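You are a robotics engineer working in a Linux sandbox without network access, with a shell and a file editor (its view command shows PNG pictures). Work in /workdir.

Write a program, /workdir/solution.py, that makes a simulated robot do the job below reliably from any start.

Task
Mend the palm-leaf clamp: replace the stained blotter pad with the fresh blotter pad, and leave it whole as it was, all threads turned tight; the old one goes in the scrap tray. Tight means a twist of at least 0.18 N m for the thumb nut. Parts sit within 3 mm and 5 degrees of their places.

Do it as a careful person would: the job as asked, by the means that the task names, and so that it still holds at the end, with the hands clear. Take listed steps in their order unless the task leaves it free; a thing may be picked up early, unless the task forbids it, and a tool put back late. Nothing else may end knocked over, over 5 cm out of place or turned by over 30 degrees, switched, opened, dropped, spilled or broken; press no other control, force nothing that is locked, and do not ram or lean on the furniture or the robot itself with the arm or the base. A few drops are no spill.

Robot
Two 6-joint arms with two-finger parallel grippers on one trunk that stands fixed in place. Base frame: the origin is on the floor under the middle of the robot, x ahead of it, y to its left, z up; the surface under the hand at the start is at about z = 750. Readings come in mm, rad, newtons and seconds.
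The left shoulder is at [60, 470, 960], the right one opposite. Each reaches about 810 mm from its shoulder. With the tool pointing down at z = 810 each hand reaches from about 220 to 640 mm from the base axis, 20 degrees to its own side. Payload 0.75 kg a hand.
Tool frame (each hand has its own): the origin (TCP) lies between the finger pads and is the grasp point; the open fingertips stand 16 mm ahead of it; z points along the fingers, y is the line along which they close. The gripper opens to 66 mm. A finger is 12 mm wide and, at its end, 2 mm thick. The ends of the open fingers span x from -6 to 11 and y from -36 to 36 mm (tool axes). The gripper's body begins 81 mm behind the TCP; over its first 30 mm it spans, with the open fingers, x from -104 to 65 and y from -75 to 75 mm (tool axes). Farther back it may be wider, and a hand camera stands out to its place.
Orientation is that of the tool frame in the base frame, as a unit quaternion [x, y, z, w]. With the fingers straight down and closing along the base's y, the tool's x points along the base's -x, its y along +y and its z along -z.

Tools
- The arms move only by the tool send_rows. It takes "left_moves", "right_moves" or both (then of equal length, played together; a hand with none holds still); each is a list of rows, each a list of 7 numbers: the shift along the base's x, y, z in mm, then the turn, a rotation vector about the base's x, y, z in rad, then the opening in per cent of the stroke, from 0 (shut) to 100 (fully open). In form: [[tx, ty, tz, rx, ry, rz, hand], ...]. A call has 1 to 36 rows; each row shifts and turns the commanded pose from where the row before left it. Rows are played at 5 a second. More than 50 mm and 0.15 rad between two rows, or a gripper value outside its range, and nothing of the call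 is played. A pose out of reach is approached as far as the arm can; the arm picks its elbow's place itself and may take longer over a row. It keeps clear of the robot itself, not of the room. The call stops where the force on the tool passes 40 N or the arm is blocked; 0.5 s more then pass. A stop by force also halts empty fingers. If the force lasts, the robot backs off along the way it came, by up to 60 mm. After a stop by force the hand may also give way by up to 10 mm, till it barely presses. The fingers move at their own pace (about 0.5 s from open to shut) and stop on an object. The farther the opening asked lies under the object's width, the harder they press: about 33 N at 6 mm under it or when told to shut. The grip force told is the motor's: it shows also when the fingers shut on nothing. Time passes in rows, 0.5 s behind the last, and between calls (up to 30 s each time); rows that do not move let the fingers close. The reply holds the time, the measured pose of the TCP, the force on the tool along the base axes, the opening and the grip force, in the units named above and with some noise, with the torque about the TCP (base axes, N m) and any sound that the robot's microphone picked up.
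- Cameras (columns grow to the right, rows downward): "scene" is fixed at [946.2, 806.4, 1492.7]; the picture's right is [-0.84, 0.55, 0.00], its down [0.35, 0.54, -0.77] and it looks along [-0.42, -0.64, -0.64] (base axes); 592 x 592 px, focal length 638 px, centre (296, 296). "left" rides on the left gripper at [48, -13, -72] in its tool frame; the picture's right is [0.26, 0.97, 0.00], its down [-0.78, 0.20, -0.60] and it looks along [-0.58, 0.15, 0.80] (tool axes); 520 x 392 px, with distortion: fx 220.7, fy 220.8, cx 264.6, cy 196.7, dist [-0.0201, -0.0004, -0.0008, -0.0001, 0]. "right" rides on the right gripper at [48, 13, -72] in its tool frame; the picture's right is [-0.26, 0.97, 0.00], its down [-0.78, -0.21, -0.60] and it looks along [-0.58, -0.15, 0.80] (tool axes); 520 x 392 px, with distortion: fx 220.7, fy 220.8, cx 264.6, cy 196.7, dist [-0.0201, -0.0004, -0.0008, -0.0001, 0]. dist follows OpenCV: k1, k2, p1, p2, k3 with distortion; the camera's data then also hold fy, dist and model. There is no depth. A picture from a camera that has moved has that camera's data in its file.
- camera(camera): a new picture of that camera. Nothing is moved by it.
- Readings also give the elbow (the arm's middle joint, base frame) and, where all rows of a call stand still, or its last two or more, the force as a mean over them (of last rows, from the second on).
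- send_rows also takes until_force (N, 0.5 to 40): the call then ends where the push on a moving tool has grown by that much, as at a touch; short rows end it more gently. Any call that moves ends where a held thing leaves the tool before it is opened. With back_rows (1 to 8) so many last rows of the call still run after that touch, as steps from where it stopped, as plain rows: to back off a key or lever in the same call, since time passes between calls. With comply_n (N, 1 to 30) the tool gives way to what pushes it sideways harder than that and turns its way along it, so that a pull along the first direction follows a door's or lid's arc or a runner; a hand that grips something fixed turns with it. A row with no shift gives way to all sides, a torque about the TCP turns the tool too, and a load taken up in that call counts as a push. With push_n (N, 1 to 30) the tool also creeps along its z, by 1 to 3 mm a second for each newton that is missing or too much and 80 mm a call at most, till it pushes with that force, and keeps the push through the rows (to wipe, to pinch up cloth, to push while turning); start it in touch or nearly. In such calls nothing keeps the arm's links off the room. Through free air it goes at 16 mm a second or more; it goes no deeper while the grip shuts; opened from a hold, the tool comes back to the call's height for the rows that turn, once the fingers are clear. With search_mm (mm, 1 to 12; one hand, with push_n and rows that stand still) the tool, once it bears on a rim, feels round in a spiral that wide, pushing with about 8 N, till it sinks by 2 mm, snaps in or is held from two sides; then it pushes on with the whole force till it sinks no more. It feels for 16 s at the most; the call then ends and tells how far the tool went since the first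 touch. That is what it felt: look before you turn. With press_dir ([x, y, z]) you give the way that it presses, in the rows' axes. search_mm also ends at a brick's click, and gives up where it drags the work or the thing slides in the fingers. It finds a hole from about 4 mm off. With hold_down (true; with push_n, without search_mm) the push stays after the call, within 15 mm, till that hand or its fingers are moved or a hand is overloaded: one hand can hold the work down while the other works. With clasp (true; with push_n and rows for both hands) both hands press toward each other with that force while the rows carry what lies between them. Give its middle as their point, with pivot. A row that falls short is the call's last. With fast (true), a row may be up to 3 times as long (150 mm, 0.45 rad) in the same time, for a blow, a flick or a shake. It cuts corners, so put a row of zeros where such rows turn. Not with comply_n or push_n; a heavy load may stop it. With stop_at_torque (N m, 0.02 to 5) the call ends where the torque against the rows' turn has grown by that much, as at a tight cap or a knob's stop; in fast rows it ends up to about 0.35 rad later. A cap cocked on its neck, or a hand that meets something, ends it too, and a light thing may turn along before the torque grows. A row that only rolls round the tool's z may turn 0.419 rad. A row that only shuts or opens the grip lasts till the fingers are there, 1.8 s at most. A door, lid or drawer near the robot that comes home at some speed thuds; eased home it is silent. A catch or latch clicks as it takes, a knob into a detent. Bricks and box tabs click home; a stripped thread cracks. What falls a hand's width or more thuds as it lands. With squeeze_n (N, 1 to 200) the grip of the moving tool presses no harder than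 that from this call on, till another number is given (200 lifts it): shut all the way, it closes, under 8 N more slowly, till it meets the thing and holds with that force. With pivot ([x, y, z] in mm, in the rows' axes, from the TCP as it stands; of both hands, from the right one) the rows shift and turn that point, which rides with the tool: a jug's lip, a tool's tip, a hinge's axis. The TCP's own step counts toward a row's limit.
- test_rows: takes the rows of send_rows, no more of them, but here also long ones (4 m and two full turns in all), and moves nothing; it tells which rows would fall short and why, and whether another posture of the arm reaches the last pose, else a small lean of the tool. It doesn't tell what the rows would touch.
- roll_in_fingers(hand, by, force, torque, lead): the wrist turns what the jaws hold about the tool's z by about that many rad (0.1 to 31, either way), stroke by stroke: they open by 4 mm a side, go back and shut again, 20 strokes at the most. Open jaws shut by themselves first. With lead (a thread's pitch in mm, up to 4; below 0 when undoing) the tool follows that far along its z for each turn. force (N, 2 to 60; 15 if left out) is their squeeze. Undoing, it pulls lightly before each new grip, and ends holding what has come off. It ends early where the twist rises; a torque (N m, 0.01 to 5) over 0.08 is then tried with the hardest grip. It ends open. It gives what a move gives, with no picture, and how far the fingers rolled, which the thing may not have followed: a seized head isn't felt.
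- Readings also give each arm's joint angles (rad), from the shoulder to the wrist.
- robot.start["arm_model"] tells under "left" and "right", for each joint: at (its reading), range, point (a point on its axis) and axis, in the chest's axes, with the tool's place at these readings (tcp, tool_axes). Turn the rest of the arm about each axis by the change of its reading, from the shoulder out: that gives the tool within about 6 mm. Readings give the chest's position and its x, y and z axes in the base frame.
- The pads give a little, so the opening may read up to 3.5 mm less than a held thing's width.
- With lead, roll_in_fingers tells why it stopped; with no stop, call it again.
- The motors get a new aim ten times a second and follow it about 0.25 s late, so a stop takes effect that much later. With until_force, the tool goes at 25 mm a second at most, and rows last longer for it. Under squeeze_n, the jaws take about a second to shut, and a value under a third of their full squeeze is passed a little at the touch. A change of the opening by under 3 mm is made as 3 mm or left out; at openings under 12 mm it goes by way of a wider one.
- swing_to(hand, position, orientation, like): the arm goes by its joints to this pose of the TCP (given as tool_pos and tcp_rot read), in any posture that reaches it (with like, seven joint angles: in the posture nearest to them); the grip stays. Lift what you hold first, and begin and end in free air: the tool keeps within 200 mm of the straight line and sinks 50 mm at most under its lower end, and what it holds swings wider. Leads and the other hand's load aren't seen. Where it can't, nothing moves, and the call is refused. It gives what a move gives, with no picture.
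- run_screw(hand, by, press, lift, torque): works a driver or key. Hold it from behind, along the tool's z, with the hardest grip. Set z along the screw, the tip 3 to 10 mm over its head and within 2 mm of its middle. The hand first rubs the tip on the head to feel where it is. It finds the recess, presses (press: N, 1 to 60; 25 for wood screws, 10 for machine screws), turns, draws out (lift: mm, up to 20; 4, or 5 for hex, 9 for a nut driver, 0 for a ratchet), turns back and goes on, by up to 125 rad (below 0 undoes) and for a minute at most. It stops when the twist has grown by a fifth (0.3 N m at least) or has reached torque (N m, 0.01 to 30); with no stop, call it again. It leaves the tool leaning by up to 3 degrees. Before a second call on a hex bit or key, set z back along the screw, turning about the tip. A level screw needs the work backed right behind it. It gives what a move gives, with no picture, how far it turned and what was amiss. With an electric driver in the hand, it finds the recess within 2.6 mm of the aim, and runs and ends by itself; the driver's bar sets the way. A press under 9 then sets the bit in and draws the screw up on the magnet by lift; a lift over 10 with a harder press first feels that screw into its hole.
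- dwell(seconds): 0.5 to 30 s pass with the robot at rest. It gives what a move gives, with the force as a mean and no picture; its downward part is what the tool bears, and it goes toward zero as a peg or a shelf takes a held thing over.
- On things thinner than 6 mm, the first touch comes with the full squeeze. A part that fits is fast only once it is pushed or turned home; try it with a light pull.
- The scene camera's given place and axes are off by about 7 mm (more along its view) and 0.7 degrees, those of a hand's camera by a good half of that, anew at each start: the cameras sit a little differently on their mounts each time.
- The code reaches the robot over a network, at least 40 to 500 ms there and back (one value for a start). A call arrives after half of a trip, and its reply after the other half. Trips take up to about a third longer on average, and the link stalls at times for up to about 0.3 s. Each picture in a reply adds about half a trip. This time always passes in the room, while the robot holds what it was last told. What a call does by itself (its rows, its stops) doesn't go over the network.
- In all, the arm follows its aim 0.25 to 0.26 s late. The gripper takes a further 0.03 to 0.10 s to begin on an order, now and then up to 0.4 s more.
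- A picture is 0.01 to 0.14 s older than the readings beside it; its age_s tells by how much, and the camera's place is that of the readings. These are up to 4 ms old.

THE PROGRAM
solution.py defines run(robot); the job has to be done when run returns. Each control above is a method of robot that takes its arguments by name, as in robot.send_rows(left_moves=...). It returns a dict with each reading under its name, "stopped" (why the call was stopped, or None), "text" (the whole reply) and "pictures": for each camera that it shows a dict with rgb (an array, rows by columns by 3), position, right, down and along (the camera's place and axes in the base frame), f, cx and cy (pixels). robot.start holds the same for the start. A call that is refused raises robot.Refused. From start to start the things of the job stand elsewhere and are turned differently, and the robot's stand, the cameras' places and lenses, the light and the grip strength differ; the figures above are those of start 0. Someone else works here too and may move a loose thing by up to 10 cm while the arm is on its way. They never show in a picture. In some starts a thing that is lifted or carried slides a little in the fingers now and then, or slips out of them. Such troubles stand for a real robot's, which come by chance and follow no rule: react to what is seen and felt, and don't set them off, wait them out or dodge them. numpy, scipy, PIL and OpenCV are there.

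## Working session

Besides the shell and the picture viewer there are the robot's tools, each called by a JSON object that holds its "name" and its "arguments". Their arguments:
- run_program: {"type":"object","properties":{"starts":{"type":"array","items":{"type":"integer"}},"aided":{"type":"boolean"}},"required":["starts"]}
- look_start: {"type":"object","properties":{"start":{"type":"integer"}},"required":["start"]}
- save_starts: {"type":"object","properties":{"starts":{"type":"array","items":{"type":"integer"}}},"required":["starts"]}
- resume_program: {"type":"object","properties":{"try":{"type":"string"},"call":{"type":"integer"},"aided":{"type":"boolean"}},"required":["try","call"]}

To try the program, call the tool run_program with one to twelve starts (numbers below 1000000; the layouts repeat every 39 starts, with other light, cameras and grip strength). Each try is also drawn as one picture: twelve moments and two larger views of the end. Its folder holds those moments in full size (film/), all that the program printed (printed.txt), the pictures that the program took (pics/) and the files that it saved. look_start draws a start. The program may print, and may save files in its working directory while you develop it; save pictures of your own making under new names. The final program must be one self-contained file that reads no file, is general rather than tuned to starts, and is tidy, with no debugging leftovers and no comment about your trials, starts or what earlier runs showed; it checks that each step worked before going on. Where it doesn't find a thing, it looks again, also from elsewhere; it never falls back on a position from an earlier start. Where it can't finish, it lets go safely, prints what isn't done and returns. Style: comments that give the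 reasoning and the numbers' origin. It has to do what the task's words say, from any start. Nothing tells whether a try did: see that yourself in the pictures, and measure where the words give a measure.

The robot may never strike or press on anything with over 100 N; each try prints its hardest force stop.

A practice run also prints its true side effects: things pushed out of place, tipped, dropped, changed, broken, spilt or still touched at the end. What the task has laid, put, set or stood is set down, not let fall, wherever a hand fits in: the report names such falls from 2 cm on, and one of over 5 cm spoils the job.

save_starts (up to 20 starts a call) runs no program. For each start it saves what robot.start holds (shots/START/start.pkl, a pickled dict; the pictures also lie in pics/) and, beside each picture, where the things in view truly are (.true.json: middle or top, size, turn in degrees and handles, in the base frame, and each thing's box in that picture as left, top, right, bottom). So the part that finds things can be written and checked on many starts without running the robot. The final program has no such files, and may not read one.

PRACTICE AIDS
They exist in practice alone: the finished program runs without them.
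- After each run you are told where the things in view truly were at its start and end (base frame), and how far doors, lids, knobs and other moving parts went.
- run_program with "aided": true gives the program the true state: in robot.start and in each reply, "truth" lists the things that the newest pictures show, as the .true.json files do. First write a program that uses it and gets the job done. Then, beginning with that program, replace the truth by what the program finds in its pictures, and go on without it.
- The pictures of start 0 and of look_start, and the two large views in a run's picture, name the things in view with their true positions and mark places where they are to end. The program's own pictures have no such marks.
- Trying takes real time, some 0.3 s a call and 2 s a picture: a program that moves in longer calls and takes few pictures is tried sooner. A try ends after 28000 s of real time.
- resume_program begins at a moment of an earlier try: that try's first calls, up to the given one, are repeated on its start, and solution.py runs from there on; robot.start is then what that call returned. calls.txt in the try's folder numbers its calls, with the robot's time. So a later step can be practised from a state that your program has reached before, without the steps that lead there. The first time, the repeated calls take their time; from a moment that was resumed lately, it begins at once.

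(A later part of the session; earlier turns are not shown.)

```bash
cd /workdir && cat dev/p1_geo.py dev/p3_arm.py
```

```text
"""Mend the palm-leaf clamp: swap its stained blotter pad for the fresh one.

The two thumb nuts come off, the plates above the stained pad go onto a pile, the
stained pad goes into the scrap tray, and the clamp is built up again round the
fresh pad.  What only the other arm can reach is passed on by way of the table.

Two things make this hard.  The hand is not where the motors say, so every grip
and every fit is aimed with the hand's own camera, by fitting the known shape of
the thing to the edges in the picture.  And the joints are soft and sticky, so the
commands are led by a model of sag and friction that is learnt as the arm moves.

Lengths are in mm and angles in rad; poses are 4 x 4 matrices in the base frame.
"""
import cv2
import numpy as np
from scipy.spatial.transform import Rotation

TABLE = 750.0

# The clamp: a bed with two posts, on which plates with two holes are stacked.
LENGTH = 250.0              # of every plate
BED = (290.0, 70.0, 15.0)
POST_AT = 65.0              # posts and holes lie this far either side of the middle
POST_TOP = 93.0             # over the table
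POST_RADIUS, POST_FLAT = 3.0, 2.2     # radii of a post and of its top within the chamfer
HOLE_RADIUS = 4.2
NUT_RADIUS, NUT_HEIGHT, BORE_RADIUS = 13.8, 16.0, 2.8
COLLAR_RADIUS, COLLAR_HEIGHT = 8.7, 6.0       # the nut is a disc on a collar
PITCH = 1.0                 # of the thread
THREAD_TURNS = 5.5          # from tight to free
TRAY = (290.0, 100.0, 22.0)
TRAY_FLOOR = 4.0

# The hand and the arm.
STROKE = 66.0               # the gripper's full opening
TIP = 16.6                  # the fingertips stand this far ahead of the TCP
NUT_DEPTH = 11.0            # a nut is turned about the point this far ahead of the TCP, 5 mm under its top
WRIST = 199.7               # from the wrist's centre to the TCP
FULL_REACH = 596.0          # shoulder to wrist; at 606 the elbow is straight
EASY_REACH = 578.0          # beyond this the nearly straight arm is hard to steer
LEAST_REACH = 280.0         # at 257 the elbow folds no further
STAND = (165.0, TABLE + 108)    # the robot keeps its hands off its own stand, so far forward and so high
UP = np.array([0.0, 0.0, 1.0])


class Mishap(Exception):
    """A step went wrong in a way that is worth another go."""


class Failure(Exception):
    """The job can't be finished."""


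# ---------------------------------------------------------------- geometry

def rot(vector):
    return cv2.Rodrigues(np.array(vector, float))[0]


def rotvec(R):
    return Rotation.from_matrix(R).as_rotvec()


def pose(R=np.eye(3), p=(0, 0, 0)):
    T = np.eye(4)
    T[:3, :3], T[:3, 3] = R, p
    return T


def inverse(T):
    return pose(T[:3, :3].T, -T[:3, :3].T @ T[:3, 3])


def apply(T, points):
    return np.asarray(points, float) @ T[:3, :3].T + T[:3, 3]


def twist(x):
    return pose(rot(x[3:]), x[:3])


def untwist(T):
    return np.r_[T[:3, 3], rotvec(T[:3, :3])]


def flat(x, y, z, yaw):
    return pose(rot(yaw * UP), (x, y, z))


def yaw_of(T):
    return np.arctan2(T[1, 0], T[0, 0])


def raised(T, height):
    return pose(p=height * UP) @ T


def turned(T, point, angle):
    """The pose turned about the vertical through the point."""
    R = rot(angle * UP)
    return pose(R, point - R @ point) @ T


def upright(T):
    return T[2, 2] < -0.9999


def between(A, B, share):
    turn = rotvec(B[:3, :3] @ A[:3, :3].T)
    return pose(rot(share * turn) @ A[:3, :3], A[:3, 3] + share * (B[:3, 3] - A[:3, 3]))


def apart(A, B):
    """Distance and angle between two poses."""
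    return np.linalg.norm(A[:3, 3] - B[:3, 3]), np.linalg.norm(rotvec(A[:3, :3].T @ B[:3, :3]))


def hand_pose(point, heading, lean=0.0, ahead=0.0):
    """The hand pointing down, its camera looking toward heading and its fingers leaning that
    way.  They close level, across the heading; point lies on their axis, ahead of the TCP."""
    R = rot(heading * UP) @ np.diag([-1.0, 1.0, -1.0]) @ rot([0, -lean, 0])
    return pose(R, point - ahead * R[:, 2])


def ramp(x, zero, one):
    return np.clip((x - zero) / (one - zero), 0, 1)


# ---------------------------------------------------------------- one arm

JOINTS = [0, 1, 3, 4, 5, 6]     # the third joint in the readings never moves
MATCHED = 0.72                  # the score of a true fit; one that has slid along a plate gets about 0.6
BLOCKED = 12.0                  # N upward; friction alone reads up to 5 on the way down
HELD_FAST = 9.0                 # N downward; friction alone reads up to 8 on the way up

# Points on the open hand in the tool frame.  At five places along z, the rows give its back, its front
# (with the camera) and its outer side.
HAND_PROFILE = np.array([(-81, -104, 65, 75), (-70, -41, 65, 72), (-55, -30, 24, 66), (-25, -16, 18, 55), (TIP, -6, 11, 36)])
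HAND = np.array([(x, y, z) for z in np.linspace(-81, TIP, 20)
                 for back, front, outer in [[np.interp(z, HAND_PROFILE[:, 0], column) for column in HAND_PROFILE.T[1:]]]
                 for x in np.linspace(back, front, 9) for y in (-outer, -STROKE / 2, STROKE / 2, outer)])


def camera_pose(picture):
    axes = np.array([picture["right"], picture["down"], picture["along"]]).T
    return pose(Rotation.from_matrix(axes).as_matrix(), picture["position"])


class Lag:
    """What each joint lags behind its command: a sag, which changes with the hand's lever about the
    joint, and friction against its last motion.  A Kalman filter for each joint learns all three."""

    def __init__(self):
        self.numbers = np.array([[0.0, 0.018, 0.006, 0.0, 0.0, 0.0], np.zeros(6),
                                 [0.002, 0.013, 0.007, 0.0035, 0.005, 0.003]]).T
        self.doubt = np.array([np.diag([0.005, 0.02, 0.25 * friction]) ** 2 for friction in self.numbers[:, 2]])

    @staticmethod
    def terms(lever, drag):
        return np.c_[np.ones(6), lever, -drag]

    def at(self, lever, drag):
        return (self.numbers * self.terms(lever, drag)).sum(1)

    def blur(self, distance):
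        """What the model leaves out changes by about 0.002 rad over 200 mm."""
        self.doubt[:, 0, 0] += 0.002 ** 2 * (0.1 + distance / 200)

    def learn(self, lever, drag, miss, noise):
        terms = self.terms(lever, drag)
        spread = np.einsum("jab,jb->ja", self.doubt, terms)
        gain = spread / ((spread * terms).sum(1) + noise ** 2)[:, None]
        self.numbers += gain * np.clip(miss, -0.015, 0.015)[:, None]    # more is no friction, but a touch
        self.doubt -= gain[:, :, None] * spread[:, None, :]


class Arm:
    """Poses given to and by an arm are true ones: its readings, put right by what its camera saw."""

    def __init__(self, robot, name, placed):
        self.robot, self.name = robot, name
        self.placed = placed                        # the things on the table
        self.side = 1 if name == "left" else -1
        self.heading = -self.side * np.pi / 2       # its camera looks toward the other arm
        self.reply = start = robot.start
        model, chest = start["arm_model"][name], np.array(start["chest position"])
        axes = np.array(model["axis"])[JOINTS]
        self.axes = axes / np.linalg.norm(axes, axis=1)[:, None]
        self.points = np.array(model["point"])[JOINTS] + chest
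        self.zero, self.ranges = np.array(model["at"])[JOINTS], np.array(model["range"])[JOINTS]
        self.home = pose(Rotation.from_matrix(np.array(model["tool_axes"]).T).as_matrix(), model["tcp"] + chest)
        self.shoulder = self.points[1]
        self.given_mount = self.mount = inverse(self.home) @ camera_pose(start["pictures"][name])
        self.error, self.doubt = self.unseen()      # true less read joint angles; their covariance
        self.watched = None                         # the last pose seen, which self.doubt then also covers
        self.looked_from = self.home
        self.lag = Lag()
        self.drag = np.zeros(6)                     # which way each joint last moved, -1 to 1
        self.command = self.home
        self.adrift = True                          # self.command is only roughly known
        self.opening = STROKE
        self.held, self.hold = None, None           # the thing in the fingers and its pose in the tool frame

    # ---- kinematics

    def forward(self, joints, jacobian=False):
        T, axes, points = np.eye(4), [], []
        for axis, point, angle in zip(self.axes, self.points, joints - self.zero):
            axes.append(T[:3, :3] @ axis)
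            points.append(apply(T, point))
            R = rot(axis * angle)
            T = T @ pose(R, point - R @ point)
        T = T @ self.home
        if jacobian:
            return T, np.vstack([np.cross(axes, T[:3, 3] - np.array(points)).T, np.array(axes).T])
        return T

    def lever(self, joints):
        """The hand's level distance from each joint's axis, beyond that at the start, in metres."""
        return (self.forward(joints, True)[1][2] - self.forward(self.zero, True)[1][2]) / 1000

    def stretch(self, T):
        return np.linalg.norm(T[:3, 3] - WRIST * T[:3, 2] - self.shoulder)

    def solve(self, T, joints, limit=FULL_REACH):
        """Joint angles near the given ones for the pose, which is drawn in if it lies too far out."""
        arm = T[:3, 3] - WRIST * T[:3, 2] - self.shoulder
        T = pose(p=arm * min(0.0, limit / np.linalg.norm(arm) - 1)) @ T
        for _ in range(40):
            now, J = self.forward(joints, True)
            step = np.linalg.solve(J, np.r_[T[:3, 3] - now[:3, 3], rotvec(T[:3, :3] @ now[:3, :3].T)])
            size = np.abs(step).max()
            joints = joints + step * min(1.0, 0.3 / (size + 1e-12))
            if size < 1e-5:
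                break
        return joints

    def outward(self, point):
        return np.arctan2(*(point - self.shoulder)[1::-1])

    def roll(self, T):
        """The hand's heading, counted from the outward one; the wrist allows nearly a half turn either way."""
        return (np.arctan2(-T[0, 1], T[1, 1]) - self.outward(T[:3, 3]) + np.pi) % (2 * np.pi) - np.pi

    def reaches(self, T):
        if not LEAST_REACH - 15 < self.stretch(T) < FULL_REACH or abs(self.roll(T)) > 2.7:
            return False
        joints = self.path([T], np.inf, self.zero)[-1]
        return np.all((np.abs(joints - self.ranges.mean(1)) < np.ptp(self.ranges, axis=1) / 2 - 0.08)[:5])

    def leaning(self, point, heading, ahead, most=0.7, reach=EASY_REACH):
        """The most upright hand pose at the point that is in easy reach, or None."""
        for lean in np.arange(0, most + 1e-6, 0.002):
            T = hand_pose(point, heading, lean, ahead)
            if self.stretch(T) <= reach:
                return T
        return None

    # ---- readings

    def reading(self):
        turn = Rotation.from_quat(self.reply[self.name + "_tcp_rot"])
        return pose(turn.as_matrix(), self.reply[self.name + "_tool_pos"])

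    def read_joints(self, T=None):
        """The joint readings are rounded to 0.6 mm at the hand, so they are refined from the pose."""
        rounded = np.array(self.reply[self.name + "_joint angles"])[JOINTS]
        return self.solve(self.reading() if T is None else T, rounded, np.inf)

    def joints(self):
        return self.read_joints() + self.error

    def tool(self):
        return self.forward(self.joints())

    def miss(self, T):
        """How far the hand is from the pose: to the side, and upward."""
        x, y, z = self.tool()[:3, 3] - T[:3, 3]
        return np.hypot(x, y), z

    def gap(self):
        return self.reply[self.name + "_finger_gap"]

    def push(self):
        return self.reply[self.name + "_ft_force"][2]

    def torque(self):
        return self.reply[self.name + "_moment"][2]

    def held_pose(self):
        return self.tool() @ self.hold

    def grips(self, thing):
        return thing.narrowest() - 4.5 < self.gap() < thing.width + 2       # the pads give up to 3.5 mm

    # ---- motion

    def send(self, poses, **options):
        """Play commanded poses, one row each unless a row would be too long."""
        rows = []
        for T in poses:
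            shift, turn = T[:3, 3] - self.command[:3, 3], rotvec(T[:3, :3] @ self.command[:3, :3].T)
            rolls = np.linalg.norm(shift) < 1.0 and np.linalg.norm(np.cross(turn, T[:3, 2])) < 0.005
            count = int(max(np.linalg.norm(shift) / 48, np.linalg.norm(turn) / (0.41 if rolls else 0.145))) + 1
            # The robot plays a row to 0.1 mm and 0.01 degrees, so the command is tracked in those steps.
            shift, turn = np.round(shift / count, 1), np.radians(np.round(np.degrees(turn / count), 2))
            rows += [[*shift.tolist(), *turn.tolist(), 100 * self.opening / STROKE]] * count
            self.command = pose(rot(count * turn) @ self.command[:3, :3], self.command[:3, 3] + count * shift)
        for first in range(0, len(rows), 36):
            self.reply = self.robot.send_rows(**{self.name + "_moves": rows[first:first + 36]}, **options)
            if self.reply["stopped"]:
                self.command, self.adrift = self.reading(), True
                raise Mishap(f"the {self.name} arm was stopped ({self.reply['stopped']})")

    def lead(self, joints, drag):
        """The command under which the joints come to rest at these true angles."""
        return self.forward(joints - self.error - self.lag.at(self.lever(joints), drag))

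    def follow(self, path, noise=None, settle=False):
        """Go through true joint angles.  With a noise, the way should be free, and the miss at the end
        is learnt from.  To settle, the lead for friction is taken out again, or the joints creep on."""
        start, last, run, poses = self.tool(), self.joints(), np.zeros(6), []
        for joints in path:
            step, last = joints - last, joints
            run = np.where(step * run >= 0, run + step, step)
            self.drag = np.clip(self.drag + step / 0.002, -1, 1)
            poses.append(self.lead(joints, self.drag))
        self.send(poses + [poses[-1], self.lead(last, 0.3 * self.drag)] * settle)
        self.lag.blur(apart(start, self.tool())[0])
        if noise and self.push() > BLOCKED:
            raise Mishap(f"something is in the way of the {self.name} hand")
        if noise and not self.adrift:
            if apart(self.forward(last), self.tool())[0] > 13:      # friction makes up to 8 mm
                self.lag, self.adrift = Lag(), True
                raise Mishap(f"the {self.name} hand doesn't get where it is sent")
            # A joint that went under 0.009 rad one way may still be stuck.
            self.lag.learn(self.lever(last), self.drag, self.joints() - last, np.where(np.abs(run) > 0.009, noise, 1))
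        if settle:
            self.drag *= 0.3

    def path(self, poses, step, joints):
        """Joint angles along straight lines from the given ones through the poses."""
        path, A = [], self.forward(joints)
        for B in poses:
            distance, angle = apart(A, B)
            count = int(max(distance / step, angle / 0.125)) + 1
            for k in range(1, count + 1):
                joints = self.solve(between(A, B, k / count), joints)
                path.append(joints)
            A = B
        return path

    def move(self, *poses, step=30.0, touch=False):
        self.follow(self.path(poses, step, self.joints()), None if touch else 0.005)

    def rise(self, height, step=10.0, touch=False):
        self.move(raised(self.tool(), height), step=step, touch=touch)

    def come_down(self, T, further=0.0, touch=False):
        """Back off upward, come down to the pose and go further down without a halt.  Every joint
        arrives from the same side each time, so the miss repeats, to 0.002 rad, and can be learnt away."""
        joints = self.solve(T, self.joints())
        rate = np.linalg.solve(self.forward(joints, True)[1], [0, 0, -1.0, 0, 0, 0])
        way = np.where(np.abs(rate) > 4e-4, np.sign(rate), 1.0)
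        back = way * np.maximum(12 * np.abs(rate), [0.008, 0.014, 0.014, 0.012, 0.012, 0.012])
        path = [joints - share * back for share in (1.3, 1.3, 1.3, 1.0, 0.7, 0.45, 0.2, 0.0)]
        if further:
            path += self.path([raised(T, -further)], 2.0, joints)
        self.follow(path, None if touch else 0.002, settle=True)

    def aim(self, T, within):
        """Come down to the pose until the arm hits it."""
        for _ in range(5):
            self.come_down(T)
            aside, above = self.miss(T)
            if aside < within and abs(above) < 1.5:
                break

    def sweep(self, poses):
        """Turn on the spot, from the first pose through the others.  Joints that have nothing to do in
        this are left in the middle of their friction, where they neither creep nor push the work."""
        joints, commands = self.solve(poses[0], self.joints()), []
        for T in poses[1:]:
            before, joints = joints, self.solve(T, joints)
            self.drag = np.sign(joints - before) * (np.abs(joints - before) > 5e-4)
            commands.append(self.lead(joints, self.drag))
        self.send(commands)

    def wipe(self, shift):
        """From just over a thing, press on it and pull it along.  The robot itself keeps up the push,
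        and so changes the command's height."""
        start, height = self.command, self.reading()[2, 3]
        self.adrift = True
        self.send([start] * 8 + [pose(p=share * shift) @ start for share in np.linspace(0, 1, 25)],
                  push_n=4, press_dir=[0, 0, -1])
        self.command = raised(self.command, self.reading()[2, 3] - height)

    def relax(self):
        """Stop pressing, and stay."""
        self.drag *= 0.3
        self.send([self.lead(self.joints(), self.drag)])

    def swing(self, T):
        """Only a swing, which needs free air, sets the commanded pose to a known one."""
        joints = self.solve(T, self.joints())
        T = self.lead(joints, np.zeros(6))
        self.reply = self.robot.swing_to(hand=self.name, position=T[:3, 3].tolist(),
                                         orientation=Rotation.from_matrix(T[:3, :3]).as_quat().tolist(),
                                         like=np.insert(joints - self.error, 2, 0.0).tolist())
        if self.reply["stopped"]:
            self.command = self.reading()
            raise Mishap(f"the {self.name} arm was stopped ({self.reply['stopped']})")
        self.command, self.adrift = T, False

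    def fingers(self, opening):
        self.opening = float(np.clip(opening, 0, STROKE))
        self.send([self.command])

    def grip(self, thing):
        """Shut on the thing with the full force, which comes 6 mm under its width."""
        self.fingers(thing.narrowest() - 11)
        if not self.grips(thing):
            raise Mishap(f"the fingers shut to {self.gap():.1f} mm instead of on the {thing.name}")

    def release(self, thing):
        """Open only a little while the fingers are down among other things."""
        self.relax()
        self.fingers(thing.width + 22)
        self.held = None

    def withdraw(self):
        self.rise(45)
        if self.opening < STROKE:
            self.fingers(STROKE)

    # ---- sight

    def unseen(self):
        """The joints' errors before anything is seen: they turn the hand by degrees, but shift it by a few mm only."""
        joints = self.solve(hand_pose((400, 100 * self.side, TABLE + 100), self.heading), self.zero)
        shifts = self.forward(joints, True)[1][:3] / np.array([[5.0], [5.0], [2.5]])
        return np.zeros(6), np.linalg.inv(np.eye(6) / 0.04 ** 2 + shifts.T @ shifts)

    def view(self, picture=None):
        picture = picture or self.robot.camera(camera=self.name)["pictures"][self.name]
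        view = View(picture, self.read_joints(camera_pose(picture) @ inverse(self.given_mount)), self.gap())
        for side in (-1, 1):
            view.cover(apply(inverse(self.mount), (FINGER_HULL + (0, view.gap / 2, 0)) * (1, side, 1)))
        return view

    def camera(self, view):
        return self.forward(view.joints + self.error) @ self.mount

    def expect(self, thing, guess, view, still):
        """The covariance of the joint errors and of the thing's pose, before it is looked for at the guess."""
        doubt = np.zeros((12, 12))
        doubt[:6, :6] = self.doubt[:6, :6]
        height = 4.0 if isinstance(thing, Nut) else 25 if thing.askew else 0.1      # a nut's height on its thread is open
        tilt = 0.2 if thing.askew else 0.001
        doubt[6:, 6:] = np.diag([20, 20, height, tilt, tilt, 0.2]) ** 2
        doubt[6:9, 6:9] = guess[:3, :3].T @ doubt[6:9, 6:9] @ guess[:3, :3]
        if still and self.watched is thing.pose:
            doubt = self.doubt.copy()
        elif still:     # the other arm saw it, and this one takes over that arm's measure of the table
            doubt[6:, 6:] = np.diag([2, 2, 0.1, 0.001, 0.001, 0.01]) ** 2
        # The errors change with the posture, by about 0.001 rad over 100 mm or a quarter turn.
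        distance, angle = apart(self.forward(view.joints), self.looked_from)
        doubt[:6, :6] += np.eye(6) * 0.001 ** 2 * (0.2 + distance / 100 + angle / 1.5)
        if thing.askew:     # lying anyhow, it tells nothing about the arm
            doubt[:6, :6] = 1e-12 * np.eye(6)
        return doubt

    def guesses(self, thing, view, around, radius, turn):
        """Poses to begin a fit from.  A thing that has fallen may lie on any of the others."""
        count = 0 if isinstance(thing, Nut) else int(turn / 0.06)
        yaws = (np.pi / 2 if thing.pose is None else yaw_of(thing.pose)) + 0.06 * np.arange(-count, count + 1)
        if not thing.askew:     # a mostly hidden thing gives no patch, so its last pose is tried as well
            patches = candidates(view, self.camera(view), thing, thing.rest, around, radius, yaws)
            return [guess for _, guess in patches] + [thing.pose] * (thing.pose is not None)
        others = self.others(thing)
        levels = {5 * round((other.pose[2, 3] + other.face()[4]) / 5) for other in others if not isinstance(other, (Nut, Tray))}
        levels |= {TABLE, TABLE + 25} if isinstance(thing, Plate) else {TABLE}      # a plate may lean
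        patches = [patch for level in levels for patch in candidates(view, self.camera(view), thing, level, around, radius, yaws)]
        patches.sort(key=lambda patch: -patch[0] - thing.could_be_seen(patch[1], self.camera(view)[:3, 3], others))
        return [thing.pose] + [raised(P @ attitude, P[2, 3] - thing.foot(P @ attitude))
                               for _, P in patches[:3] for attitude in thing.attitudes()]

    def others(self, thing):
        return [other for other in self.placed if other is not thing and other.pose is not None]

    def locate(self, thing, radius=15.0, turn=0.12, still=False, view=None, around=None):
        """Look for the thing within the radius of where it was.  That it lies flat at a known
        height also tells how the hand truly stands, and if it has lain still since it was
        last seen, so does its shift in the picture: a Kalman filter on joint errors and pose."""
        view = view or self.view()
        if self.held:
            view.cover(apply(inverse(self.mount) @ self.hold, self.held.hull()))
        if thing.askew and thing.twin:
            view.cover(apply(inverse(self.camera(view)) @ thing.twin.pose, thing.twin.hull()))
        sightings = []
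        for guess in self.guesses(thing, view, thing.pose[:2, 3] if around is None else around, radius, turn):
            origin = thing.pose if still else guess
            prior = np.linalg.inv(self.expect(thing, origin, view, still))

            def place(x):
                return inverse(self.forward(view.joints + self.error + x[:6]) @ self.mount) @ origin @ twist(x[6:])

            x = np.r_[np.zeros(6), untwist(inverse(origin) @ guess)]
            expected = x if thing.pose is None or thing.askew else np.r_[x[:6], untwist(inverse(origin) @ thing.pose)]
            x, information, score = match(view, thing, place, x, prior, expected)
            T = origin @ twist(x[6:])
            if thing.askew and score > MATCHED:     # with height and tilt open, a fair fit may be a false one
                vague = np.diag(np.linalg.inv(information[6:, 6:]))[:3].max() > 3.0 ** 2
                possible = thing.could_be_seen(T, self.camera(view)[:3, 3], self.others(thing))
                score -= 0.11 + 0.12 * vague + 0.15 * (not possible)
            middle = apply(T, thing.height / 2 * UP)
            twin = thing.twin and np.all(np.abs(thing.twin.middle() - middle) < (20, 20, 0.7 * thing.height))
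            if score > MATCHED and x @ prior @ x < 200 and not twin:
                sightings.append((score, T, x[:6], information))
                if not thing.askew or guess is thing.pose and score > 0.8 and radius < 20:
                    break
        if sightings:
            _, T, error, information = max(sightings, key=lambda sighting: sighting[0])
            thing.pose = T if T[2, 2] < np.cos(0.05) else flat(*T[:3, 3], yaw_of(T))
            if not thing.askew:
                self.error = self.error + error
                self.doubt, self.watched = np.linalg.inv(information), thing.pose
                self.looked_from = self.forward(view.joints)
        return bool(sightings)

    def check_hold(self):
        """See how the held thing sits in the fingers: it may slide in them, and pitch about the pads.
        Tells whether it was made out."""
        thing = self.held
        if not self.grips(thing):
            raise Mishap(f"the {thing.name} has left the fingers")
        nut = isinstance(thing, Nut)
        prior = np.diag(1 / np.array([6, 6, 2, 0.02, 0.02, 0.001] if nut else [10, 1.5, 3, 0.02, 0.08, 0.015]) ** 2)
        view, pads, fits = self.view(), pose(self.hold[:3, :3], (0, 0, TIP - 4)), []
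        for sag, pitch in ((0, 0), (4, 0), (0, -0.12), (0, 0.12), (0, -0.25), (0, 0.25)):
            def hold(x):
                return pads @ twist(x + (0, 0, -sag, 0, pitch, 0)) @ inverse(pads) @ self.hold

            x, _, score = match(view, thing, lambda x: inverse(self.mount) @ hold(x), np.zeros(6), prior, np.zeros(6))
            fits.append((score - 0.005 * sag - 0.2 * abs(pitch), hold(x)))
            if fits[-1][0] > 0.88:
                break
        score, best = max(fits, key=lambda f: f[0])
        if score > MATCHED:
            self.hold = best
        return score > MATCHED
```

```bash
cd /workdir && sed -n 1,330p dev/p2_vis.py
```

```text
# ---------------------------------------------------------------- shapes

class Shape:
    """Points along a thing's edges with their directions, and the boxes that can hide them.
    The origin is the middle of the underside, and x runs along the thing."""

    def __init__(self, tolerance=1.0):
        self.lines, self.boxes, self.drums = [], [], []
        self.tolerance = tolerance      # pixels by which an edge may miss and still count as met

    def line(self, a, b, weight=1.0, spacing=4.0):
        a, b = np.array(a, float), np.array(b, float)
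        length = np.linalg.norm(b - a)
        along = (b - a) / length
        steps = np.linspace(3, length - 3, max(2, int(length / spacing)))[:, None]    # corners are blurred
        self.lines.append((a + steps * along, np.tile(along, (len(steps), 1)), weight))

    def circle(self, centre, radius, count, weight=1.0, start=0.0, span=2 * np.pi):
        angle = start + (np.arange(count) + 0.5) * span / count
        cos, sin, zero = np.cos(angle), np.sin(angle), np.zeros(count)
        self.lines.append((centre + radius * np.c_[cos, sin, zero], np.c_[-sin, cos, zero], weight))

    def rectangle(self, length, width, z, weight=1.0):
        corners = np.array([(-1, -1), (1, -1), (1, 1), (-1, 1), (-1, -1)]) * (length / 2, width / 2)
        for k in range(4):
            self.line((*corners[k], z), (*corners[k + 1], z), weight, 2.5 if k % 2 else 5.0)

    def box(self, length, width, low, high, x=0.0):
        self.boxes.append((np.array([x - length / 2, -width / 2, low]), np.array([x + length / 2, width / 2, high])))

    def drum(self, radius, low, high, eye):
        """A cylinder round the z axis: its rims, and its two sides as the eye sees them."""
        for z in (low, high):
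            self.circle((0, 0, z), radius, int(3.5 * radius))
        distance = np.hypot(*eye[:2])
        for angle in np.array([-1, 1]) * np.arccos(radius / distance) if distance > radius else []:
            side = rot(angle * UP) @ (eye * (1, 1, 0)) * radius / distance
            self.line(side + (low - 2) * UP, side + (high + 2) * UP, spacing=2.5)
        self.drums.append((radius, low, high))

    def seen_from(self, eye):
        """Points, directions, weights and line numbers of what the boxes and drums don't hide."""
        points, along = (np.vstack([line[k] for line in self.lines]) for k in (0, 1))
        number = np.concatenate([[k] * len(line[0]) for k, line in enumerate(self.lines)])
        weight = np.array([line[2] for line in self.lines])[number]
        ray = eye - points
        ray[np.abs(ray) < 1e-9] = 1e-9
        seen = np.ones(len(points), bool)
        for low, high in self.boxes:
            a, b = (low + 0.05 - points) / ray, (high - 0.05 - points) / ray
            enter, leave = np.minimum(a, b).max(1), np.maximum(a, b).min(1)
            seen &= (leave <= np.maximum(enter, 0)) | (enter >= 1)
        for radius, low, high in self.drums:
            enter, leave = np.sort((np.array([[low + 0.05], [high - 0.05]]) - points[:, 2]) / ray[:, 2], 0)
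            nearest = np.clip(-(points * ray)[:, :2].sum(1) / (ray ** 2)[:, :2].sum(1), np.maximum(enter, 0), leave)
            seen &= (leave <= 0) | (np.hypot(*(points + nearest[:, None] * ray)[:, :2].T) > radius - 0.1)
        return points[seen], along[seen], weight[seen], number[seen]


class Thing:
    """A box-shaped thing that is told from the others by its colour."""

    def __init__(self, name, colour, length, width, height):
        self.name, self.colour = name, colour
        self.length, self.width, self.height = length, width, height
        self.pose = None        # where it was last seen
        self.rest = TABLE       # the height of what it lies on
        self.askew = False      # it has fallen, and may lie at any height and tilt
        self.twin = None        # another thing that looks the same

    def face(self):
        """Colour, length, width, foot and top of the part that it is found by."""
        return self.colour, self.length, self.width, 0.0, self.height

    def outline(self, eye):
        """The border of that part's colour, anticlockwise: a side that faces the eye ends at its foot."""
        _, length, width, foot, top = self.face()
        shape = Shape(2.0)
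        corners = np.array([(-1, -1), (1, -1), (1, 1), (-1, 1), (-1, -1)]) * (length / 2, width / 2)
        for a, b in zip(corners, corners[1:]):
            middle = (a + b) / 2
            z = foot if (eye[:2] - middle) @ middle > 0 else top
            shape.line((*a, z), (*b, z), spacing=3.0 if a[0] == b[0] else 6.0)
        return shape

    def shape(self, eye):
        shape = Shape()
        shape.rectangle(self.length, self.width, self.height)
        shape.rectangle(self.length, self.width, 0.0, 0.3)     # the foot is soft with shadow
        shape.box(self.length, self.width, 0.0, self.height)
        return shape

    def narrowest(self):
        """The least width by which the fingers may get it."""
        return self.width

    def corners(self):
        return np.array([(x * self.length / 2, y * self.width / 2, z * self.height)
                         for x in (-1, 1) for y in (-1, 1) for z in (0, 1)])

    def hull(self):
        """Points all along its long edges, which the lens bends."""
        return np.linspace(*self.corners().reshape(2, 4, 3), 30).reshape(-1, 3)

    def foot(self, P):
        """The height of its lowest point, if it is at P."""
        return apply(P, self.hull())[:, 2].min()

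    def middle(self):
        return apply(self.pose, (0, 0, self.height / 2))

    def meets(self, points, margin=2.0, boxes=None):
        """For each point, whether it comes within the margin of the thing."""
        local = apply(inverse(self.pose), points)
        return np.any([np.all((local > low - margin) & (local < high + margin), 1)
                       for low, high in boxes or self.shape(UP).boxes], 0)

    def rests_on(self, other, T):
        return Thing.meets(other, apply(T, self.hull()), 7, [other.corners()[[0, -1]]]).any()

    def could_be_seen(self, T, eye, others):
        """Whether, at T, it would rest on something and the others wouldn't hide it from the eye."""
        sight = np.linspace(apply(T, self.height / 2 * UP), eye, 200)
        rests = abs(self.foot(T) - TABLE) < 7 or any(self.rests_on(other, T) for other in others)
        return rests and not any(other.meets(sight, 0).any() for other in others)


class Tray(Thing):
    def meets(self, points, margin=2.0):
        over_floor = np.all(np.abs(apply(inverse(self.pose), points)[:, :2]) < np.divide(TRAY[:2], 2) - 4 - margin, 1)
        return super().meets(points, margin) & ~over_floor


class Plate(Thing):
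    def __init__(self, name, colour, width, height):
        super().__init__(name, colour, LENGTH, width, height)

    def shape(self, eye):
        shape = super().shape(eye)
        for x in (-POST_AT, POST_AT):
            shape.circle((x, 0, self.height), HOLE_RADIUS, 12)
        return shape

    def attitudes(self):
        """It may lean on something with either long edge."""
        return [pose(rot([roll, 0, 0])) for roll in (0.0, 0.6, -0.6, 1.2, -1.2)]


class Nut(Thing):
    def __init__(self, name, post):
        super().__init__(name, "gold", 2 * NUT_RADIUS, 2 * NUT_RADIUS, NUT_HEIGHT)
        self.post = post        # where its post stands along the clamp
        self.turns = 0.0        # how far it is undone

    def face(self):
        """Upright, its top is an even gold.  The rest mirrors, but is always poor in blue."""
        return ("brass", 24.0, 24.0, 0.0, 10.0) if self.askew else super().face()

    def outline(self, eye):
        shape = Shape(1.7)                                      # the rim is knurled
        if self.askew:      # the convex hull of its edges, as the eye sees them
            points = self.shape(eye).seen_from(eye)[0]
            rays = (points - eye) @ Rotation.align_vectors([eye - 10 * UP], [UP])[0].as_matrix()
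            hull = points[cv2.convexHull((rays[:, :2] / rays[:, 2:]).astype("f4") * 1e3, returnPoints=False)[:, 0]]
            along = np.roll(hull, -1, 0) - hull
            shape.lines.append((hull + along / 2, along / np.linalg.norm(along, axis=1)[:, None], 1.0))
        else:
            shape.circle((0, 0, NUT_HEIGHT), NUT_RADIUS, 48)
        return shape

    def shape(self, eye):
        shape = Shape(0.6 + 110 / np.linalg.norm(eye) if self.askew else 1.7)
        shape.circle((0, 0, NUT_HEIGHT), BORE_RADIUS, 12)
        if self.askew:
            shape.circle((0, 0, 0), BORE_RADIUS + 0.4, 12)
            shape.drum(NUT_RADIUS, COLLAR_HEIGHT, NUT_HEIGHT, eye)
            shape.drum(COLLAR_RADIUS, 0.0, COLLAR_HEIGHT, eye)
        else:
            shape.circle((0, 0, NUT_HEIGHT), NUT_RADIUS, 48)
        return shape

    def attitudes(self):
        """It comes to rest upright, on the edges of collar and disc, on its rim or upside down."""
        tilts = [np.zeros(3), np.array([np.pi, 0, 0])]
        tilts += [tilt * np.array([np.cos(a), np.sin(a), 0]) for tilt in (0.87, np.pi / 2) for a in np.arange(10) * np.pi / 5]
        return [pose(rot(tilt), 10 * UP) @ pose(p=-10 * UP) for tilt in tilts]

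    def grasp(self, heading, lean, P=None):
        """The hand on the middle of its disc, were it at P; the fingertips stay 3 mm over what it lies on."""
        P = self.pose if P is None else P
        point = apply(P, (NUT_HEIGHT + COLLAR_HEIGHT) / 2 * UP)
        point[2] = max(point[2], self.foot(P) + 8.5) + 6 * abs(np.sin(lean))
        return hand_pose(point, heading, lean, NUT_DEPTH)

    def narrowest(self):
        return self.height if self.askew else self.width

    def rests_on(self, other, T):
        """Unlike a plate, it can't overhang."""
        return other.meets(np.array([(*apply(T, self.height / 2 * UP)[:2], self.foot(T) - 2)]), 6).any()

    def meets(self, points, margin=2.0):
        return np.linalg.norm(points - self.middle(), axis=1) < NUT_RADIUS + 1 + margin

    def hull(self):
        return np.array([(radius * np.cos(a), radius * np.sin(a), z) for a in np.arange(24) * np.pi / 12
                         for radius, z in ((COLLAR_RADIUS, 0), (NUT_RADIUS, COLLAR_HEIGHT), (NUT_RADIUS, NUT_HEIGHT))])


class Clamp(Thing):
    def __init__(self, plates, nuts):
        super().__init__("clamp", None, BED[0], BED[1], POST_TOP)
        self.plates, self.nuts = plates, nuts       # what is on it now, from the bed up

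    def top(self):
        return BED[2] + sum(plate.height for plate in self.plates)

    def at(self, along, across, height):
        return self.pose @ pose(p=(along, across, height))

    def nut_height(self, nut):
        return TABLE + self.top() + PITCH * np.clip(nut.turns, 0, THREAD_TURNS)

    def place_parts(self):
        """Give what is on the clamp the poses that follow from the clamp's own."""
        z = BED[2]
        for plate in self.plates:
            plate.pose, z = self.at(0, 0, z), z + plate.height
        for nut in self.nuts:
            nut.rest = self.nut_height(nut)
            nut.pose = self.at(nut.post, 0, nut.rest - TABLE)

    def corners(self):
        return super().corners() * (1, 1, 1 + NUT_HEIGHT / POST_TOP * bool(self.nuts))

    def face(self):
        plate = self.plates[-1]
        return plate.colour, LENGTH, plate.width, self.top() - plate.height, self.top()

    def shape(self, eye):
        # The plates have play on the posts, so the top one decides; its edges are the surest to be seen.
        shape = Shape()
        shape.rectangle(BED[0], BED[1], BED[2], 0.3)
        shape.rectangle(BED[0], BED[1], 0.0, 0.15)
        shape.box(BED[0], BED[1], 0.0, BED[2])
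        z = BED[2]
        for plate in self.plates:
            if z == BED[2] or plate.width > self.plates[0].width:
                shape.rectangle(LENGTH, plate.width, z, 0.6 if plate is self.plates[-1] else 0.15)
            shape.rectangle(LENGTH, plate.width, z + plate.height, 1.0 if plate is self.plates[-1] else 0.15)
            shape.box(LENGTH, plate.width, z, z + plate.height)
            z += plate.height
        for nut in self.nuts:
            shape.box(nut.length, nut.width, z, z + NUT_HEIGHT + THREAD_TURNS * PITCH, nut.post)
        for x in self.bare_posts():
            shape.circle((x, 0, z), HOLE_RADIUS, 24)
            shape.box(1.7 * POST_RADIUS, 1.7 * POST_RADIUS, z, POST_TOP, x)
        return shape

    def bare_posts(self):
        return [x for x in (-POST_AT, POST_AT) if all(nut.post != x for nut in self.nuts)]

    def post_outline(self, x, eye):
        """Two lines across the view of the post, and the far side of its chamfer."""
        shape, across = Shape(), np.cross(UP, eye - (x, 0, 0))
        shape.circle((x, 0, POST_TOP - 0.6), POST_RADIUS, 12, start=np.arctan2(across[1], across[0]), span=np.pi)
        for side in POST_RADIUS * np.outer((-1, 1), across / np.linalg.norm(across)):
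            shape.line(side + (x, 0, self.top() - 2), side + (x, 0, POST_TOP + 1), spacing=1.5)
        return shape


# ---------------------------------------------------------------- pictures

# Colours are told by the logarithms r = ln(R / G), b = ln(B / G) and v = mean ln(RGB), of
# which r and b barely change with the light.  Each limit lies between the colour's own
# values and those of the wooden table (r = 0.21, b = -0.18, v = 4.8).
COLOURS = {
    "red": lambda r, b, v: ramp(r + b, 0.1, 0.3) * ramp(r, 0.1, 0.2),
    "white": lambda r, b, v: ramp(b - r, -0.22, -0.1) * ramp(b - r, 0.35, 0.2) * ramp(v, 4.5, 4.9),
    "blue": lambda r, b, v: ramp(b - r, 0.15, 0.35) * ramp(v, 3.4, 3.8),
    "yellow": lambda r, b, v: ramp(r + b, -0.12, -0.24) * ramp(r - b, 0.12, 0.22) * ramp(v, 3.2, 3.5),
    "glare": lambda r, b, v: ramp(v - r - 0.8 * b, 5.38, 5.46),     # brass that mirrors a lamp is cream to white
    "gold": lambda *logs: np.maximum(COLOURS["yellow"](*logs), COLOURS["glare"](*logs)),
    "brass": lambda r, b, v: np.maximum(ramp(b, -0.35, -0.55), COLOURS["glare"](r, b, v)),
    "green": lambda r, b, v: ramp(r + b, -0.04, -0.09) * ramp(np.abs(r - b), 0.3, 0.2) * ramp(v, 3.4, 3.8),
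    "wood": lambda r, b, v: ramp(r - b, 0.14, 0.24) * ramp(np.abs(r + b), 0.25, 0.15) * ramp(v, 3.7, 4.0),
}

# One finger in the tool frame, with x counted from the axis that the hand turns about and y from
# its inner face: the three edges that the hand's camera sees (tip, back and outer) and the
# corners of all that it hides.
FINGER_EDGES = [((6.4, 0, TIP), (-0.2, 0, TIP), 8),
                ((-2.5, 0.33, 13.3), (-23.2, 5.94, -43.3), 20),
                ((8.86, 3.43, 13.8), (15.82, 18.16, -20.7), 20)]
FINGER_HULL = np.array([(8.3, 0, TIP), (-1.3, 0, TIP), (-25.6, 6.6, -50), (-41, 10, -70), (-41, 60, -70),
                        (24, 60, -40), (21, 22, -22), (17.7, 22.1, -25), (8.3, 2.2, TIP)])


class View:
    """One picture of a hand's camera.  Points are given in the camera's frame."""

    def __init__(self, picture, joints, gap):
        self.joints, self.gap = joints, gap
        self.rgb = picture["rgb"].astype("f4")
        self.focus = np.array([picture["f"], picture.get("fy", picture["f"])])
        self.centre = np.array([picture["cx"], picture["cy"]])
        self.lens = picture.get("dist", np.zeros(5))
        log = np.log(cv2.GaussianBlur(self.rgb, (0, 0), 0.8) + 10)
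        self.logs = log[..., 0] - log[..., 1], log[..., 2] - log[..., 1], log.mean(2)
        self.clear = np.pad(np.ones(np.subtract(log.shape[:2], 6), "u1"), 3)

    def colour(self, name):
        return COLOURS[name](*self.logs).astype("f4")

    def project(self, points):
        x, y = np.moveaxis(points[..., :2] / np.maximum(points[..., 2:], 1e-3), -1, 0)
        k1, k2, p1, p2, _ = self.lens
        r2 = np.minimum(x * x + y * y, 4)       # the lens model folds back far outside the picture
        gain = 1 + k1 * r2 + k2 * r2 * r2
        bent = np.stack([x * gain + 2 * p1 * x * y + p2 * (r2 + 2 * x * x),
                         y * gain + 2 * p2 * x * y + p1 * (r2 + 2 * y * y)], -1)
        return np.clip(bent * self.focus + self.centre, -3000, 3000)

    def cover(self, points):
        """Leave out the part of the picture that these points span."""
        if np.any(points[:, 2] > 2):
            hull = cv2.convexHull(self.project(points[points[:, 2] > 2]).round().astype("i4"))
            cv2.fillConvexPoly(self.clear, hull, 0)
            cv2.polylines(self.clear, [hull], True, 0, 7)
```

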